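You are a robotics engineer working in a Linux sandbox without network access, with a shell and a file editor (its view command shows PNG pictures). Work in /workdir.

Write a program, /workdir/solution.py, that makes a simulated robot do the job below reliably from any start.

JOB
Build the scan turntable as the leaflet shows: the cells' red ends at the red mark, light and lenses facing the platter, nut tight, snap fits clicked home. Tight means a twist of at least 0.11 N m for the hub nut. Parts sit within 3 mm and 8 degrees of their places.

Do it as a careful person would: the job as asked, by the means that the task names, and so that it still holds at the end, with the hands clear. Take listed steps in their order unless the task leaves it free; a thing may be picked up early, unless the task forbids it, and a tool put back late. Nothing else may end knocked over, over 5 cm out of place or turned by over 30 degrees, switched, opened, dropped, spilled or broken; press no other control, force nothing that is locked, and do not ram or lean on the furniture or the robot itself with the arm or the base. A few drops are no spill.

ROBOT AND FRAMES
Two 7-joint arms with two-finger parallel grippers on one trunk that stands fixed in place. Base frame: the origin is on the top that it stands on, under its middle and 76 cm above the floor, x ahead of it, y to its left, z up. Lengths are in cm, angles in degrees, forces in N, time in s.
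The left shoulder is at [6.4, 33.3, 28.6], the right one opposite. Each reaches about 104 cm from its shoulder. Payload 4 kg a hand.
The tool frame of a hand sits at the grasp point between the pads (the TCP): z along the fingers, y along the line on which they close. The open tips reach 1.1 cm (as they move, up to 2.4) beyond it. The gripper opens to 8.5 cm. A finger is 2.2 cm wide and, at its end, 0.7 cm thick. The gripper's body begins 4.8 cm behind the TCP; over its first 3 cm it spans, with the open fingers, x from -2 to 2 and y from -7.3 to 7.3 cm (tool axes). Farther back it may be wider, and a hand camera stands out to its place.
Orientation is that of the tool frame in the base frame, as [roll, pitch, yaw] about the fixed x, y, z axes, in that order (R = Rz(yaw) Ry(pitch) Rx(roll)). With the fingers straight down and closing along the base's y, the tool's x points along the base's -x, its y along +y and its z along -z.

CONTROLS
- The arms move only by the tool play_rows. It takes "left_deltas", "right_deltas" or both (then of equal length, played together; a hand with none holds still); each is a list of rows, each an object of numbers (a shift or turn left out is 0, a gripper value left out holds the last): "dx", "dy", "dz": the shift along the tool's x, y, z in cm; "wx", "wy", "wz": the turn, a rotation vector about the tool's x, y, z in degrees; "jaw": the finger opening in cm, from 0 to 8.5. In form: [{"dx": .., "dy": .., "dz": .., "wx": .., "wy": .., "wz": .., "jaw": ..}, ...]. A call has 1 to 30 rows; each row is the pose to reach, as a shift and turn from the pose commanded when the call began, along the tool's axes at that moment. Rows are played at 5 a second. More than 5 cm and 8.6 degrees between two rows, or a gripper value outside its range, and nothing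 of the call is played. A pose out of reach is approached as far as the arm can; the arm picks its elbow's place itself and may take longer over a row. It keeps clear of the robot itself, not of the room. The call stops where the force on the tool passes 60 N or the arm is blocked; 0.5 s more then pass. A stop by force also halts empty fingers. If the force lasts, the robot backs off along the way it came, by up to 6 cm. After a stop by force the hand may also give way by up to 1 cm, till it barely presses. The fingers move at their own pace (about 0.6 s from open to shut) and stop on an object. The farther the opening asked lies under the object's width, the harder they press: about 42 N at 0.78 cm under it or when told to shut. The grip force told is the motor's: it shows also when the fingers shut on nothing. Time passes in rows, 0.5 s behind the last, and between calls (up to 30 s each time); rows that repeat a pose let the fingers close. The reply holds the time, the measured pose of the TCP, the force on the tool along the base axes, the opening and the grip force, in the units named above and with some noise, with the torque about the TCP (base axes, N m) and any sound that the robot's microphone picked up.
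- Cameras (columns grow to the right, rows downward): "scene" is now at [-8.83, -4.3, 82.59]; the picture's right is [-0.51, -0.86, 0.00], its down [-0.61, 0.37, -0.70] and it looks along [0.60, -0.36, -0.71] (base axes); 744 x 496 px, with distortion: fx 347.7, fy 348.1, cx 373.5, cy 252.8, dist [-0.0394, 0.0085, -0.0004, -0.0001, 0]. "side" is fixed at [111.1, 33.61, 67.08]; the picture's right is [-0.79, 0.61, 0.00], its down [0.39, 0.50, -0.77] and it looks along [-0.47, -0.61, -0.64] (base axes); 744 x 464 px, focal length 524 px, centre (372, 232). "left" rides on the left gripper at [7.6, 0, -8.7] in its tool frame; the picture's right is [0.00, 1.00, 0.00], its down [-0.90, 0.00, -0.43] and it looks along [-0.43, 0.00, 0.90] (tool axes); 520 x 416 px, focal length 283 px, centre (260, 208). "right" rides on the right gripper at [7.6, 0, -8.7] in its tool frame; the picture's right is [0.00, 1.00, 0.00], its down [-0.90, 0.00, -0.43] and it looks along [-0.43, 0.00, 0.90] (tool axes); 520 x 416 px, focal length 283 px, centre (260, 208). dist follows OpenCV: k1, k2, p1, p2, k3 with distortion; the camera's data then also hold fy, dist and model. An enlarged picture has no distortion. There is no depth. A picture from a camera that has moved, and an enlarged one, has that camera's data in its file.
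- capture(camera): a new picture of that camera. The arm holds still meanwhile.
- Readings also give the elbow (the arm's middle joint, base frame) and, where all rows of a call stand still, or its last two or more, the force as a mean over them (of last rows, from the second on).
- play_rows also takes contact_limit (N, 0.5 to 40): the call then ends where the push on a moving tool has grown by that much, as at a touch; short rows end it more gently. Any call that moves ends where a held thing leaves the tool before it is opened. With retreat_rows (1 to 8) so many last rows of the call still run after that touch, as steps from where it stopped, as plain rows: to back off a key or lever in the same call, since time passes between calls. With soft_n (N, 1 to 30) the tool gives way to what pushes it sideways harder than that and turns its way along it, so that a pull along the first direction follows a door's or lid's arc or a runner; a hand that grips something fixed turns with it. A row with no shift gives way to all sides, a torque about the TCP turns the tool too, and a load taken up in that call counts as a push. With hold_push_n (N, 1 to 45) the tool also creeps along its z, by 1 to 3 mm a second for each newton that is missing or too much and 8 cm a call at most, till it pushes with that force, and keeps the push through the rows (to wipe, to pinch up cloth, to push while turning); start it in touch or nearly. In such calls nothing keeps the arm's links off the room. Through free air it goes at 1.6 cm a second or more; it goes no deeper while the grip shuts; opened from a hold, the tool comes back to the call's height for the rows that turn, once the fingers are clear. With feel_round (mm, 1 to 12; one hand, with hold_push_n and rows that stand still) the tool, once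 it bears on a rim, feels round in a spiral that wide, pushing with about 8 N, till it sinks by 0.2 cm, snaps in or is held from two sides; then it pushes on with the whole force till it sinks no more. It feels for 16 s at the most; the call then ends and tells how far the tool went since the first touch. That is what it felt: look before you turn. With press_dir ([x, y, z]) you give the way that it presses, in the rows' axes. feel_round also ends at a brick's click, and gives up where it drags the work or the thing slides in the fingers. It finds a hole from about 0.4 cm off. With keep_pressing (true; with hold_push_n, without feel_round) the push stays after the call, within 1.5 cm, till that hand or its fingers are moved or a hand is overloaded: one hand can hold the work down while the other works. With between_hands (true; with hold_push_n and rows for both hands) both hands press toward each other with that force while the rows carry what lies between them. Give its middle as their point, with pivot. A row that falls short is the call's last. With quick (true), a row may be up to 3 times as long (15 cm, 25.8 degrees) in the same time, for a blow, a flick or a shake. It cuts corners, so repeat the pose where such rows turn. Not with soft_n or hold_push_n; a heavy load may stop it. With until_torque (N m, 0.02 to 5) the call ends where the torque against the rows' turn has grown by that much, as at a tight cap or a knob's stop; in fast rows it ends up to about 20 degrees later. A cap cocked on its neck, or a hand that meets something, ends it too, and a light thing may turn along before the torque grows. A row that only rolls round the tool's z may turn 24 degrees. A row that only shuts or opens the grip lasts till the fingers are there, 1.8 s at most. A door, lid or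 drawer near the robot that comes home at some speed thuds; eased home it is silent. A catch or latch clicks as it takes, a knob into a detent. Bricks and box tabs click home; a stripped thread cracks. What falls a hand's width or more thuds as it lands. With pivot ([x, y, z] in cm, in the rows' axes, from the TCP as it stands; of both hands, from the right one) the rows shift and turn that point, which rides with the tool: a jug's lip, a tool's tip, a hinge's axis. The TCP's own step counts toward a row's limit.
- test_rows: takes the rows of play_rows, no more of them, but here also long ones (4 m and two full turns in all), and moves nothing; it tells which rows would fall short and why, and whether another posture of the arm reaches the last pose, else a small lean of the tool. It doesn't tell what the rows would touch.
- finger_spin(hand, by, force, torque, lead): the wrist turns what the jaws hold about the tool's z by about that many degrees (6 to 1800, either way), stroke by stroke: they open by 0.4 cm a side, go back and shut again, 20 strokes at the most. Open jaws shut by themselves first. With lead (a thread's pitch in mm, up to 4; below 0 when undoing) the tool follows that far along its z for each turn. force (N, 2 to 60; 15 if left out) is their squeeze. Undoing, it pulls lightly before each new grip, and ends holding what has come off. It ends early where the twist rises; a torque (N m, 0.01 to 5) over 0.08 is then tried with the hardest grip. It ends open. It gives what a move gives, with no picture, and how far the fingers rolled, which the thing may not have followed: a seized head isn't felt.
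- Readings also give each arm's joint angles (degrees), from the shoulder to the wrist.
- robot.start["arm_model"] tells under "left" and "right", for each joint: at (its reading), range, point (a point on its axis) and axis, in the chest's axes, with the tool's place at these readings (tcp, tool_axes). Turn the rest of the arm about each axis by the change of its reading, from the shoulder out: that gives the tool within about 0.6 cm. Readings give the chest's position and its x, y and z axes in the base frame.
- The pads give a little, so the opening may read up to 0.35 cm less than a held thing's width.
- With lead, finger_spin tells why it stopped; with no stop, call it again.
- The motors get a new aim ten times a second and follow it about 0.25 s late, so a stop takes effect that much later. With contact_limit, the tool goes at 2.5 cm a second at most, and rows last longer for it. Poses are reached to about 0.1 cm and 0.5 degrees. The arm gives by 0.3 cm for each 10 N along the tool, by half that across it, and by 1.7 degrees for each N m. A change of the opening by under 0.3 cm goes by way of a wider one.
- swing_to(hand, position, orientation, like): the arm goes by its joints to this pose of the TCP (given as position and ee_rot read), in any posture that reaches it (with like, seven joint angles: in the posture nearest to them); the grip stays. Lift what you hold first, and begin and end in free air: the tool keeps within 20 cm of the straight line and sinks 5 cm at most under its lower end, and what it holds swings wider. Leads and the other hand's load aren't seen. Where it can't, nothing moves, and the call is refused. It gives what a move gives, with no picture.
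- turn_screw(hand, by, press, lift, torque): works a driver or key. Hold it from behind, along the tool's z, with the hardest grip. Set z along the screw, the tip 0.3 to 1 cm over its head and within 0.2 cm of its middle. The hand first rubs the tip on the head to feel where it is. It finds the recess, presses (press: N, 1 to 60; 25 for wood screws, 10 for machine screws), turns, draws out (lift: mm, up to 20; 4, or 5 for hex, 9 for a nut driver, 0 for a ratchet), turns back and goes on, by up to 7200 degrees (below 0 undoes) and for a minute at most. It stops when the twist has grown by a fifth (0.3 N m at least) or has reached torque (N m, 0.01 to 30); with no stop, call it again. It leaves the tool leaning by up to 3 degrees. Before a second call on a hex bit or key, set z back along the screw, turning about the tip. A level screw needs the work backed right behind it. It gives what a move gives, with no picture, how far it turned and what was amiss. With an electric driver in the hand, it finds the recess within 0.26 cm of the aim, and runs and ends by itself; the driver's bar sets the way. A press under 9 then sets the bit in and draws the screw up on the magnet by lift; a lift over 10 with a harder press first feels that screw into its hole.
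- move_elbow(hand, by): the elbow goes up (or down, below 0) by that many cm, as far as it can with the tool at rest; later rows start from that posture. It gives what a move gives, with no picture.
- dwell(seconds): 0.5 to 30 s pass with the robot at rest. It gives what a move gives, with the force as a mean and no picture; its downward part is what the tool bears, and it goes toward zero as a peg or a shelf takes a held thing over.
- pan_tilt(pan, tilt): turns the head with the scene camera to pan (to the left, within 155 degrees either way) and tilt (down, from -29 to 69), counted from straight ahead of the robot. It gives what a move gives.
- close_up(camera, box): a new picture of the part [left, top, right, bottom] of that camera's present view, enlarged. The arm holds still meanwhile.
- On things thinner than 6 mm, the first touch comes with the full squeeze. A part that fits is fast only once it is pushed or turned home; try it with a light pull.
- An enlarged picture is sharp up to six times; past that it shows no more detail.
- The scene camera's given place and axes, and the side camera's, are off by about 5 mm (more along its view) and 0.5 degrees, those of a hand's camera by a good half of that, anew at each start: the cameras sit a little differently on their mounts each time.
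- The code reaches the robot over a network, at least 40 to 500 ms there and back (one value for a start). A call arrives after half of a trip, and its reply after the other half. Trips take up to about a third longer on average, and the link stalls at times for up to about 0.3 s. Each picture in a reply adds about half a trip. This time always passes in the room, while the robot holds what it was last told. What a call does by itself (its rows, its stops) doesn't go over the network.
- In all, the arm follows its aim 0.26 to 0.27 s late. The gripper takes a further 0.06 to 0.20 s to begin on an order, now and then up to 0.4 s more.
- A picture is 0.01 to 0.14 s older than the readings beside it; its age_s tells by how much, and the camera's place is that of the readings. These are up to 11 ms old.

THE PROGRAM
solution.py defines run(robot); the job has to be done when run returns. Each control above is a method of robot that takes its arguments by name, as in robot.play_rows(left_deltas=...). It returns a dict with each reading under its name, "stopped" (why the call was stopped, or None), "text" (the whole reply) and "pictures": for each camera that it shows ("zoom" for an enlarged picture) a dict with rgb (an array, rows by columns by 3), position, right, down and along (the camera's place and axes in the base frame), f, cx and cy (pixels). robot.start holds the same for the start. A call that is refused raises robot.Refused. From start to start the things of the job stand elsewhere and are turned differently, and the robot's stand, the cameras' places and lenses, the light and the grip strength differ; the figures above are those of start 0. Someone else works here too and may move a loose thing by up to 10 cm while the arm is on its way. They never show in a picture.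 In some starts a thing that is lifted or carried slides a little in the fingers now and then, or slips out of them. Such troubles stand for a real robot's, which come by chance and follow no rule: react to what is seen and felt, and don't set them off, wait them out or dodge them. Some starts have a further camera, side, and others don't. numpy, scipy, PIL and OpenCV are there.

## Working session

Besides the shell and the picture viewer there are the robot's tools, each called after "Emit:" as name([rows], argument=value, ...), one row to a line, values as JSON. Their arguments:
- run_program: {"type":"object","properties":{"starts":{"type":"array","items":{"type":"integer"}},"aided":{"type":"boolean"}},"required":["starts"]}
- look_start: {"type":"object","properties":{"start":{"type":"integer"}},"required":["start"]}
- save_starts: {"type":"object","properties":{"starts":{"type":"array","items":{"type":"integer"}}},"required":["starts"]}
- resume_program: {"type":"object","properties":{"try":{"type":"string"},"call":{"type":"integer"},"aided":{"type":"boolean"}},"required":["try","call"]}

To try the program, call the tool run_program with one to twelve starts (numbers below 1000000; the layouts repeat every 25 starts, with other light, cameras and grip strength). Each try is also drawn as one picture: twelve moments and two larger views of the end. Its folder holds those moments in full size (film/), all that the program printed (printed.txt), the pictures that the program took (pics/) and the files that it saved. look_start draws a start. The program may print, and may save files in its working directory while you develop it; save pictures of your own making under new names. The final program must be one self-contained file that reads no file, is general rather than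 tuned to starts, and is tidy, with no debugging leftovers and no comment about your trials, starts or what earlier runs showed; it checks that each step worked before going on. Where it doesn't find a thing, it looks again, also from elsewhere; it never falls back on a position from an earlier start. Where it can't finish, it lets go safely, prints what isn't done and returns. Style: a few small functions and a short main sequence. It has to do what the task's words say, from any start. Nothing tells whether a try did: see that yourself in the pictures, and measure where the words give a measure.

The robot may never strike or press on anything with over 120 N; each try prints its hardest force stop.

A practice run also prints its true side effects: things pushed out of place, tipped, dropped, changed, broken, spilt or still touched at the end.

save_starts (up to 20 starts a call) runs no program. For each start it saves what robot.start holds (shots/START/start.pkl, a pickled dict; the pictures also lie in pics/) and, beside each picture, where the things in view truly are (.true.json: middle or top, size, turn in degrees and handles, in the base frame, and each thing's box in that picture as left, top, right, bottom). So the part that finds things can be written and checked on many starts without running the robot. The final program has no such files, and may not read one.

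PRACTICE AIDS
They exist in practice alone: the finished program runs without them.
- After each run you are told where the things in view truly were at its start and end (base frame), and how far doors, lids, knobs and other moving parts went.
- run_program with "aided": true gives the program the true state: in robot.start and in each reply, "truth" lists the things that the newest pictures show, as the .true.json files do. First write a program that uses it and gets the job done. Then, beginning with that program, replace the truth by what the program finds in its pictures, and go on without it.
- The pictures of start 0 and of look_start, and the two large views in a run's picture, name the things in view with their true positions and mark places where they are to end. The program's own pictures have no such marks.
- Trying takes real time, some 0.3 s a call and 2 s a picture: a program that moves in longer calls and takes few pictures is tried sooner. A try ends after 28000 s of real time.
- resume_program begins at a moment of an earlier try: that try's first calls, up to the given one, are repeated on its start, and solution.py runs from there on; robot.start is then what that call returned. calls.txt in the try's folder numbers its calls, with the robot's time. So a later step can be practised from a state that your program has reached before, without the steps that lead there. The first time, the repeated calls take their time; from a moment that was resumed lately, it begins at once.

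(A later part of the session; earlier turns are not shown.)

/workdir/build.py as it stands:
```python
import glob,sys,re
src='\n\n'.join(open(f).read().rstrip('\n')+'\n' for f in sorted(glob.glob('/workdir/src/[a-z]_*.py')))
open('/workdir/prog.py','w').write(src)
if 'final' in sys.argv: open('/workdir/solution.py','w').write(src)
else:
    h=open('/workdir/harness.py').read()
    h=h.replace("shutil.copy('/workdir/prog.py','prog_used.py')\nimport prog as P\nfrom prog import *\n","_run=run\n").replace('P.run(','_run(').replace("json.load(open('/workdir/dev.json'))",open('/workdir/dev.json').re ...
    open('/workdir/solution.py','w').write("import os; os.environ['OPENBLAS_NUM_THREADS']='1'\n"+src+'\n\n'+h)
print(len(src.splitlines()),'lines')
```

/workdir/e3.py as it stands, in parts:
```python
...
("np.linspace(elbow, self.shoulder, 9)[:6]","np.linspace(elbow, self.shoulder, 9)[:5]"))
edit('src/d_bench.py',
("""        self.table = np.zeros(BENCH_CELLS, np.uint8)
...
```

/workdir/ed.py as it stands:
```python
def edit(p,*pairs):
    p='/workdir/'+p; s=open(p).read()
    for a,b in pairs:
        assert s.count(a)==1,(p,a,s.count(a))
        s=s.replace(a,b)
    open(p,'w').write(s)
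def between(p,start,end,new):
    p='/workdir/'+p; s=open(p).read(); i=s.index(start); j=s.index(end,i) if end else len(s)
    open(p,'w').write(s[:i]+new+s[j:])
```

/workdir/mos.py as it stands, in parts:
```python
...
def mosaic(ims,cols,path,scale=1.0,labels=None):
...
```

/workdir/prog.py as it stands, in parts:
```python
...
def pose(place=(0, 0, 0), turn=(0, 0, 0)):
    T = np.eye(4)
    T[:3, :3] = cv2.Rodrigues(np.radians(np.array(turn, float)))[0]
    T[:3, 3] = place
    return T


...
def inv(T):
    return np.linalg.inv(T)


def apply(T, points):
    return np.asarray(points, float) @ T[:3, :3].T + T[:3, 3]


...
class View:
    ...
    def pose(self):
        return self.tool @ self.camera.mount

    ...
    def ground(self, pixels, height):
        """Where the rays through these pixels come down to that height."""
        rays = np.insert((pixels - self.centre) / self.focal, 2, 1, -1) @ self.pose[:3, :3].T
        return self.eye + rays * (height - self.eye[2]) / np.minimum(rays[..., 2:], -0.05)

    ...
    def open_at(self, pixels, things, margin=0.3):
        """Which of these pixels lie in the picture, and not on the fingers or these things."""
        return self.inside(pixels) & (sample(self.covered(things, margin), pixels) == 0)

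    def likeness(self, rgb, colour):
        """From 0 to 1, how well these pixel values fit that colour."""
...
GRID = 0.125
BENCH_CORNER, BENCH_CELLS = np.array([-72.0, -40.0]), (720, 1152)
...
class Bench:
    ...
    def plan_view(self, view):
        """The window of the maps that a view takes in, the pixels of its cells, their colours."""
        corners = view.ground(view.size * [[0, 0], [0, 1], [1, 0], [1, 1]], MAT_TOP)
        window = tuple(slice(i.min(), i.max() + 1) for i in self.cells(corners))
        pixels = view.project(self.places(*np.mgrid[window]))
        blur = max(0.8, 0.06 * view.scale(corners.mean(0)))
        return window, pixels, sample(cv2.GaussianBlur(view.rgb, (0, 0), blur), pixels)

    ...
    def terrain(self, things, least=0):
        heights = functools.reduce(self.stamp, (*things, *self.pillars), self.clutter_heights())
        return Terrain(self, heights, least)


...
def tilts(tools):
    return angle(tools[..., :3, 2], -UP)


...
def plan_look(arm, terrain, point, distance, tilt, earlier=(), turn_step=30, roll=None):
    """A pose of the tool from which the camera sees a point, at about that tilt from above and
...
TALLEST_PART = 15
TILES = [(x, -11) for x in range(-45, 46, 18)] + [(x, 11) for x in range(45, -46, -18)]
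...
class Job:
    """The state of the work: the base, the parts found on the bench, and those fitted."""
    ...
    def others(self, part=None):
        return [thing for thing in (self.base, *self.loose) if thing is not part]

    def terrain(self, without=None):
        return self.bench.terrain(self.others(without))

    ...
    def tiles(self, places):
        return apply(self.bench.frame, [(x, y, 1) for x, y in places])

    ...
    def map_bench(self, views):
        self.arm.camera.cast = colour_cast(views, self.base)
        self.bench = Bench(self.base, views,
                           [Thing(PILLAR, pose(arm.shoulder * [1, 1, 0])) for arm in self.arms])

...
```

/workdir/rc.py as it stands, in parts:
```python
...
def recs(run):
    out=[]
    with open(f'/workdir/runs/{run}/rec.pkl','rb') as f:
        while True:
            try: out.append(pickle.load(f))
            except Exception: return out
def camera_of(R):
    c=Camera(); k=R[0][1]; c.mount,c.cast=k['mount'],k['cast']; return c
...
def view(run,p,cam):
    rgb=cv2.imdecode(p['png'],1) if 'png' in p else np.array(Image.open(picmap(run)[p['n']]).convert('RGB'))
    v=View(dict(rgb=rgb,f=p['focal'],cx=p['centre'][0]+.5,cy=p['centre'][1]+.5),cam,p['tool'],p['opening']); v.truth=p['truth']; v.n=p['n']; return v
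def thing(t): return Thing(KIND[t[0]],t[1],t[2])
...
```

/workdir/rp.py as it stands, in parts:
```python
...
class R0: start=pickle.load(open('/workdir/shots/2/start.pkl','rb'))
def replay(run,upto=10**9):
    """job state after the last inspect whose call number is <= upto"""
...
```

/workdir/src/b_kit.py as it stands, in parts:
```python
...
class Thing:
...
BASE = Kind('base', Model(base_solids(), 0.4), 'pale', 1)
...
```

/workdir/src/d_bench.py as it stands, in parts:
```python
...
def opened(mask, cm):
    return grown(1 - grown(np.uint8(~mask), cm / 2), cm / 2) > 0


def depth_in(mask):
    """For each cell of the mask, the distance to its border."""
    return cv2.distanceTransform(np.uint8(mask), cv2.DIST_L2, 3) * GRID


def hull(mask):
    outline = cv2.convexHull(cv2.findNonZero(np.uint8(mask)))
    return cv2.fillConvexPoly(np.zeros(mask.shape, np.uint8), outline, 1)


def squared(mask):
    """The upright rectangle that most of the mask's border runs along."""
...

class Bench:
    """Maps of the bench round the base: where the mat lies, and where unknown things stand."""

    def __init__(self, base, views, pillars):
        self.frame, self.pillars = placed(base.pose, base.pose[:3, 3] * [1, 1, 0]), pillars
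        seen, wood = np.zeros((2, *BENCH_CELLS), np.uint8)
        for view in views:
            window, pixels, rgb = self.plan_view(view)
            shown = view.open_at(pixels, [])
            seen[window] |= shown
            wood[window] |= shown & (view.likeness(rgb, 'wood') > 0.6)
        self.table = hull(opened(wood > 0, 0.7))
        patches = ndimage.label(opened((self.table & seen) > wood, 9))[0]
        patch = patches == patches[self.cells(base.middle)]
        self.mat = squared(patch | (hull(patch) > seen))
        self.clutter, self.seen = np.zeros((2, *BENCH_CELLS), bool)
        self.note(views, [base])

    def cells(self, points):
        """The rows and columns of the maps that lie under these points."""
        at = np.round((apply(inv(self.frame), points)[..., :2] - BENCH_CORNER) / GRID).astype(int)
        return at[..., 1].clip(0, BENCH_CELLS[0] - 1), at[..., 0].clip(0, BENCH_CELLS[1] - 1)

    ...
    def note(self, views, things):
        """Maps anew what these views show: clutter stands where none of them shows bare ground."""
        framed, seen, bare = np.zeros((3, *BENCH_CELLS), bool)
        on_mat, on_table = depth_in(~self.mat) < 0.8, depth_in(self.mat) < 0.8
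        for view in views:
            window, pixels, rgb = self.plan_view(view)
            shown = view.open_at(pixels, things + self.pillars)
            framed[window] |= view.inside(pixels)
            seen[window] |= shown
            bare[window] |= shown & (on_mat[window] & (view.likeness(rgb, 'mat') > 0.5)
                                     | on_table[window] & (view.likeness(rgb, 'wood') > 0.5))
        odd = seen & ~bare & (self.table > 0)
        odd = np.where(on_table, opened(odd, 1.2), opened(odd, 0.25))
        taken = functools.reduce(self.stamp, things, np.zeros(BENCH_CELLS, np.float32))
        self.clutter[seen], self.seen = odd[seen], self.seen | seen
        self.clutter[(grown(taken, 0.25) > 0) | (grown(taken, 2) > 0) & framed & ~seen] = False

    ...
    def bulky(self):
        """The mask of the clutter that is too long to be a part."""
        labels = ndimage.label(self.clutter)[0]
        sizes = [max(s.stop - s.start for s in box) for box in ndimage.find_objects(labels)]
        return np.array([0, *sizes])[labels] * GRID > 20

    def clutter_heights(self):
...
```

```bash
cd /workdir; cat h1.py rc.py | head -70; cat > m1.py <<'E'
from rp import *
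import sys
ims=[]
for run in sys.argv[1:]:
    R=recs(run); cam=camera_of(R); k=R[0][1]; j=Job(R0); j.arm=j.arms[k['side']=='right']; j.arm.camera=cam
    j.base=Thing(BASE,k['base'],1); V=[view(run,p,cam) for p in k['views']][:-6]; j.map_bench(V)
    b=j.bench
    seen,wood,mat=np.zeros((3,*BENCH_CELLS),np.uint8); img=np.zeros((*BENCH_CELLS,3),np.uint8)
    for v in V:
        w,px,rgb=b.plan_view(v); sh=v.open_at(px,[]); seen[w]|=sh; wood[w]|=sh&(v.likeness(rgb,'wood')>.6); mat[w]|=sh&(v.likeness(rgb,'mat')>.5); img[w][sh]=rgb[sh]
    im=np.dstack([wood*200,mat*200,seen*100]).astype(np.uint8)
    for m,c in ((b.mat,(255,255,255)),(b.table,(0,255,255))):
        cs=cv2.findContours(np.uint8(m),cv2.RETR_EXTERNAL,cv2.CHAIN_APPROX_SIMPLE)[0]; cv2.drawContours(im,cs,-1,c,2); cv2.drawContours(img,cs,-1,c,1)
    ims.append(np.hstack([img[::-1],im[::-1]]))
    r,c=np.nonzero(b.mat); print(run,BENCH_CORNER+GRID*np.array([c.min(),r.min()]),BENCH_CORNER+GRID*np.array([c.max(),r.max()]))
cv2.imwrite('tmp.png',cv2.resize(np.vstack(ims),None,fx=.7,fy=.7,interpolation=cv2.INTER_AREA)[...,::-1])
E
python m1.py 027_start12 026_start22
```

```text
from rc import *
import glob,sys
def truth_of(kind,tr,near):
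    c=[x for x in tr if NAMES.get(x['name']) is kind]
    return min(c,key=lambda x:norm(near-x['centre']),default=None)
if __name__=='__main__':
  for run in sorted(glob.glob('runs/02[35]_*')):
    run=run[5:]; R=recs(run); prev=None
    for tag,k in R:
        if tag=='plan': prev=None
        if tag!='hand': continue
        p=k['views'][0]; t=thing(k['part']); x=truth_of(t.kind,p['truth'],t.middle)
        if x is None: continue
        c=apply(inv(p['tool']),x['centre'])
        if prev is not None:
            d=c-prev[0]
            if norm(d)>0.13: print(run,p['n'],t.kind.name,'slide tool',d,'world',p['tool'][:3,:3]@d,'tilt',round(tilts(p['tool'])),round(tilts(prev[1])))
        prev=(c,p['tool'])
from dv import *
from PIL import Image
KIND={k.name:k for k in [BASE]+[k[0] for k in STEPS]}
def recs(run):
    out=[]
    with open(f'/workdir/runs/{run}/rec.pkl','rb') as f:
        while True:
            try: out.append(pickle.load(f))
            except Exception: return out
def camera_of(R):
    c=Camera(); k=R[0][1]; c.mount,c.cast=k['mount'],k['cast']; return c
import glob,functools
@functools.lru_cache(None)
def picmap(run):
    fs=sorted(glob.glob(f'/workdir/runs/{run}/pics/*_zoom.png'),key=lambda f:int(f.split('/')[-1].split('_')[0]))
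    ns=[int(l.split()[0]) for l in open(f'/workdir/runs/{run}/calls.txt') if 'close_up' in l]
    return dict(zip(ns,fs))
def view(run,p,cam):
    rgb=cv2.imdecode(p['png'],1) if 'png' in p else np.array(Image.open(picmap(run)[p['n']]).convert('RGB'))
    v=View(dict(rgb=rgb,f=p['focal'],cx=p['centre'][0]+.5,cy=p['centre'][1]+.5),cam,p['tool'],p['opening']); v.truth=p['truth']; v.n=p['n']; return v
def thing(t): return Thing(KIND[t[0]],t[1],t[2])
def others_of(k):
    O=[thing(o) for o in k['others']]
    if k.get('fitted'): O[0]=Thing(replace(BASE,model=Model(BASE.model.solids+[s for t in k['fitted'] for s in moved(KIND[t[0]].model.solids,t[1])],.4)),O[0].pose)
    return O
027_start12 [-46. -20.] [33.12 11.  ]
026_start22 [-46.12 -20.  ] [40. 11.]
```

View /workdir/tmp.png

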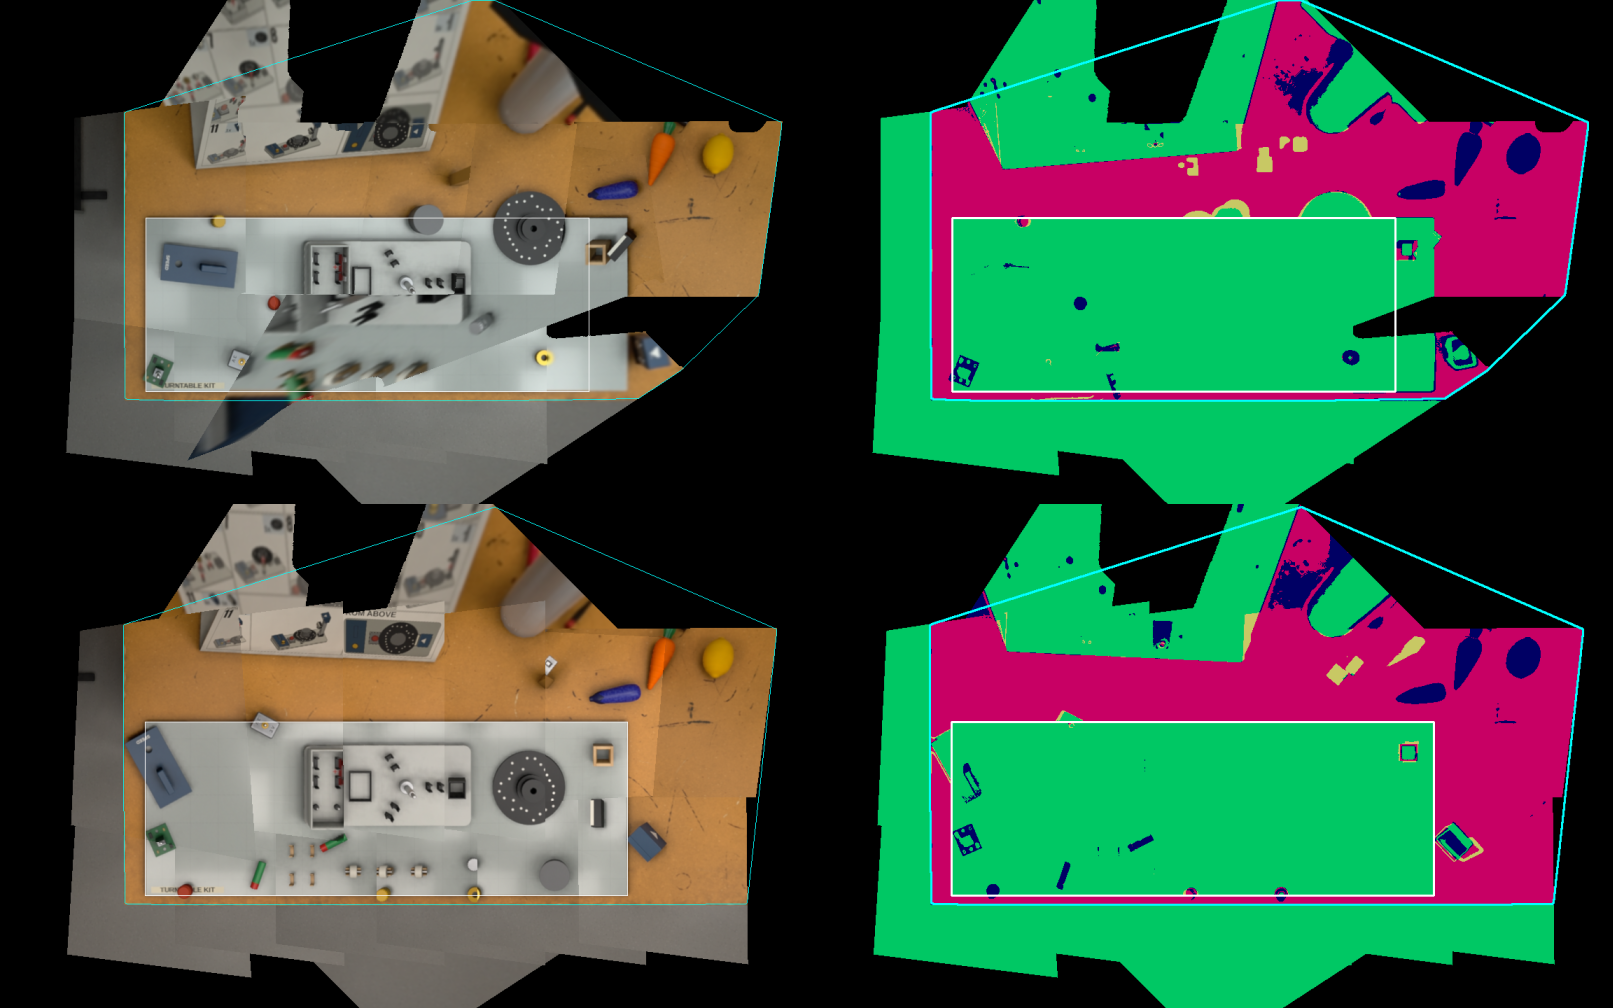

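```bash
cd /workdir; head -12 runs/027_start12/log.txt | cut -c1-250; cat > m2.py <<'E'
from rp import *
j,p=replay('027_start12',0)
print(j.arm.side,j.base.pose[:3,3],j.tiles(TILES).round())
T=j.bench.terrain([],TALLEST_PART)
for pt in j.tiles(TILES):
    try: t=plan_look(j.arm,T,pt,40,0,turn_step=90); print(pt.round(),t[:3,3].round(),tilts(t).round())
    except Setback as e: print(pt.round(),e)
E
python m2.py
```

```text
[57 132s] base [43.47 39.25  2.1 ] [ -0.01   0.01 134.97] 0.64 mount [-0.21 -0.04  0.03] [ 0.    0.11 -0.29] cast [-0.03 -0.03] left cpu 62
[57 132s] loose cover(-37,3)0.72 platter(22,9)0.75 stage(3,11)0.74 motor(-29,-15)0.82 wheel(-23,-4)0.61 nut(15,-7)0.70 bush(25,-14)0.72 roller(-9,-15)0.63 light(39,6)0.58 knob(-33,10)0.57 mast(10,19)0.56 cell(-17,-19)0.56 roller(-3,-15)0.55 roller(3,
[57 132s] == control card
[63 173s]   inspect control card at [-43.78 -16.33   0.43] upset 0.0 score 0.50 err [-0.04  0.03 -0.06] moved 0.50
[63 173s]   grip w 1.6 open 2.9 cost 10 tilt 20->20 goal [-14.25  -3.61   0.4 ] tool [0.74 0.   3.02]
[69 186s]   in hand: seen-held [-0.01 -0.01  0.01] [ 0.1  -0.01  0.19] score 0.59  [-0.06 -0.05 -0.06]
[69 186s]   picked opening 1.57 q [ 16.  76.  12.  24.   0.  64. -37.]
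[74 197s]   in hand: seen-held [-0.   -0.01  0.  ] [ 0.1  -0.11  0.16] score 0.58  [-0.05  0.06  0.01]
[77 201s]   sink over 0.58 aside [-0.03 -0.09] F [-1.38 -0.18  3.41]
[79 204s]   sink over -0.00 aside [ 0.05 -0.07] F [ 0.6  0.2 -0.9]
[79 204s]   inserted [ 0.06 -0.06 -0.  ] fast False F [ 0.6  0.2 -0.9]
[87 218s]   base moved [ 0.04 -0.04] [0.11] 0.68
left [43.47 39.25  2.1 ] [[83. 15.  1.]
 [70. 28.  1.]
 [58. 41.  1.]
 [45. 53.  1.]
 [32. 66.  1.]
 [19. 79.  1.]
 [ 4. 63.  1.]
 [17. 51.  1.]
 [29. 38.  1.]
 [42. 25.  1.]
 [55. 12.  1.]
 [67. -0.  1.]]
[83. 15.  1.] [74. 16. 30.] 16.0
[70. 28.  1.] [66. 32. 31.] 11.0
[58. 41.  1.] [53. 45. 31.] 11.0
[45. 53.  1.] [41. 57. 31.] 11.0
[32. 66.  1.] [28. 70. 31.] 11.0
[19. 79.  1.] [15. 83. 31.] 11.0
[ 4. 63.  1.] [-0. 59. 31.] 10.0
[17. 51.  1.] [12. 55. 31.] 11.0
[29. 38.  1.] [25. 42. 31.] 11.0
[42. 25.  1.] [46. 29. 31.] 11.0
[55. 12.  1.] [59. 17. 31.] 11.0
[67. -0.  1.] [63.  4. 31.] 11.0
```

```bash
cd /workdir; cat > m2.py <<'E'
from rp import *
run='027_start12'
R=recs(run); cam=camera_of(R); k=R[0][1]
for p in k['views']:
    v=view(run,p,cam); print(p['n'],apply(inv(k['base']),v.ground(v.size/2,1)).round(),v.size,round(v.focal),v.tool[:3,3].round())
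E
python m2.py; head -60 runs/027_start12/calls.txt | cut -c1-100 | tr '\n' ';'; head -5 runs/027_start12/log.txt | cut -c1-200
```

```text
3 [-5.  4. -1.] [520 416] 283 [50. 33. 42.]
9 [-45. -11.  -1.] [520 416] 508 [74. 16. 30.]
11 [-27. -11.  -1.] [520 416] 508 [66. 32. 31.]
13 [ -9. -11.  -1.] [520 416] 508 [53. 45. 31.]
15 [  9. -11.  -1.] [520 416] 508 [41. 58. 31.]
17 [45. 11. -1.] [520 416] 491 [-0. 59. 31.]
22 [27. 11. -1.] [520 416] 508 [ 3. 63. 25.]
25 [ 9. 11. -1.] [520 416] 508 [25. 34. 31.]
29 [-9. 11. -1.] [520 416] 508 [38. 21. 31.]
33 [-27.  11.  -1.] [520 416] 508 [50.  8. 31.]
37 [-45.  11.  -1.] [520 416] 508 [63.  4. 31.]
42 [ 5. -1. -1.] [520 416] 613 [34. 46. 24.]
45 [-13.   1.  -1.] [520 416] 613 [60. 31. 24.]
47 [-3. -1. -1.] [520 416] 613 [42. 27. 22.]
50 [ 6.  1. -1.] [520 416] 613 [40. 51. 24.]
53 [-12.  -1.  -1.] [520 416] 613 [55. 24. 24.]
57 [-4. -1. -1.] [520 416] 613 [43. 31. 24.]
1 1.4 s play_rows;2 9.2 s swing_to;3 9.4 s close_up;4 11.0 s play_rows;5 18.2 s swing_to;6 18.3 s close_up;7 21.8 s play_rows;8 26.7 s play_rows;9 26.8 s close_up;10 30.5 s play_rows;11 30.6 s close_up;12 33.9 s play_rows;13 34.1 s close_up;14 37.4 s play_rows;15 37.5 s close_up;16 43.5 s play_rows;17 43.6 s close_up;18 50.3 s play_rows;19 51.5 s play_rows;20 52.7 s move_elbow;21 53.5 s play_rows;22 53.7 s close_up;23 60.4 s play_rows;24 63.6 s play_rows;25 63.7 s close_up;26 67.3 s play_rows;27 68.2 s move_elbow;28 69.0 s play_rows;29 69.1 s close_up;30 72.2 s play_rows;31 74.0 s move_elbow;32 74.8 s play_rows;33 75.0 s close_up;34 79.5 s play_rows;35 81.3 s move_elbow;36 82.2 s play_rows;37 82.3 s close_up;38 89.0 s play_rows;39 91.3 s play_rows;40 92.2 s move_elbow;41 93.1 s play_rows;42 93.2 s close_up;43 99.9 s play_rows;44 102.6 s play_rows;45 102.7 s close_up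;46 109.0 s play_rows;47 109.2 s close_up;48 115.9 s play_rows;49 118.1 s play_rows;50 118.2 s close_up;51 124.9 s play_rows;52 126.2 s play_rows;53 126.3 s close_up;54 130.0 s play_rows;55 130.9 s move_elbow;56 131.8 s play_rows;57 131.9 s close_up;58 167.0 s play_rows;59 167.1 s close_up;60 167.2 s close_up;[57 132s] base [43.47 39.25  2.1 ] [ -0.01   0.01 134.97] 0.64 mount [-0.21 -0.04  0.03] [ 0.    0.11 -0.29] cast [-0.03 -0.03] left cpu 62
[57 132s] loose cover(-37,3)0.72 platter(22,9)0.75 stage(3,11)0.74 motor(-29,-15)0.82 wheel(-23,-4)0.61 nut(15,-7)0.70 bush(25,-14)0.72 roller(-9,-15)0.63 light(39,6)0.58 knob(-33,10)0.57 mast(10,19)0
[57 132s] == control card
[63 173s]   inspect control card at [-43.78 -16.33   0.43] upset 0.0 score 0.50 err [-0.04  0.03 -0.06] moved 0.50
[63 173s]   grip w 1.6 open 2.9 cost 10 tilt 20->20 goal [-14.25  -3.61   0.4 ] tool [0.74 0.   3.02]
```

```bash
cd /workdir; python - <<'E'
from ed import *
between('src/d_bench.py','def hull(mask):','class Bench:','''def stretch(wood, seen, column):
    """The columns round a given one in which most of what was seen is not wood."""
    runs = ndimage.label(wood.sum(0) < 0.5 * seen.sum(0))[0]
    return runs == runs[column]


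''')
edit('src/d_bench.py',('''        seen, wood = np.zeros((2, *BENCH_CELLS), np.uint8)
''','''        seen, wood = np.zeros((2, *BENCH_CELLS), bool)
'''),
('''        self.table = hull(opened(wood > 0, 0.7))
        patches = ndimage.label(opened((self.table & seen) > wood, 9))[0]
        patch = patches == patches[self.cells(base.middle)]
        self.mat = squared(patch | (hull(patch) > seen))
''','''        outline = cv2.convexHull(cv2.findNonZero(np.uint8(opened(wood, 0.7))))
        self.table = cv2.fillConvexPoly(np.zeros(BENCH_CELLS, np.uint8), outline, 1)
        seen, (row, column) = seen & (self.table > 0), self.cells(base.middle)
        rows = self.cells(base.cloud)[0]
        for _ in range(2):
            columns = stretch(wood[rows], seen[rows], column)
            rows = stretch(wood[:, columns].T, seen[:, columns].T, row)
        self.mat = np.outer(rows, columns)
'''),
('''        odd = seen & ~bare & (self.table > 0)
''','''        odd = seen & ~bare & (depth_in(self.table) > 1.5)
'''),
('''        """The mask of the clutter that is too long to be a part."""
        labels = ndimage.label(self.clutter)[0]
        sizes = [max(s.stop - s.start for s in box) for box in ndimage.find_objects(labels)]
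        return np.array([0, *sizes])[labels] * GRID > 20
''','''        """The mask of the clutter that is too large to be a part."""
        labels = ndimage.label(self.clutter)[0]
        return self.clutter & (np.bincount(labels.ravel())[labels] * GRID ** 2 > 200)
'''))
E
python build.py; cat > m1.py <<'E'
from rp import *
import sys
ims=[];lab=[]
for run in sys.argv[1:]:
    R=recs(run); cam=camera_of(R); k=R[0][1]; j=Job(R0); j.arm=j.arms[k['side']=='right']; j.arm.camera=cam
    j.base=Thing(BASE,k['base'],1); V=[view(run,p,cam) for p in k['views']][:-6]; out=[]
    for W in (V[:1],V):
        j.map_bench(W); b=j.bench
        r,c=np.nonzero(b.mat); out+=[BENCH_CORNER+GRID*np.array([c.min(),r.min()]),BENCH_CORNER+GRID*np.array([c.max(),r.max()])]
        if W is V: j.loose=[thing(t) for t in k['loose']]; b.clutter[:]=False; b.note(V,j.others())
        T=j.terrain(); im=cv2.applyColorMap(np.uint8(np.sqrt(T.narrow/36).clip(0,1)*255),cv2.COLORMAP_TURBO)[::-1,:,::-1]
        ims.append(cv2.resize(im,None,fx=1/3,fy=1/3,interpolation=cv2.INTER_AREA)); lab.append(run)
    print(run,*out)
mosaic(ims,4,'tmp.png',1,lab)
E
python m1.py 027_start12 026_start22 027_start0 027_start20 026_start8 026_start14 026_start2 026_start15
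```

```text
1780 lines
027_start12 [-46.12 -20.12] [40.25 11.25] [-46.12 -20.12] [40.25 11.  ]
026_start22 [-48.38 -20.25] [40.25 11.12] [-46.12 -20.12] [40. 11.]
027_start0 [-46.25 -20.25] [32.5  11.12] [-46.12 -20.  ] [40. 11.]
027_start20 [-46.25 -20.25] [33.   11.25] [-46. -20.] [40. 11.]
026_start8 [-46.12 -20.38] [40.25 11.12] [-46.12 -20.12] [40.12 11.  ]
026_start14 [-46.   -20.25] [36.62 11.  ] [-46. -20.] [40. 11.]
026_start2 [-46.12 -20.12] [36.88 11.25] [-46. -20.] [40. 11.]
026_start15 [-46.12 -20.25] [36.88 11.12] [-46. -20.] [40. 11.]
```

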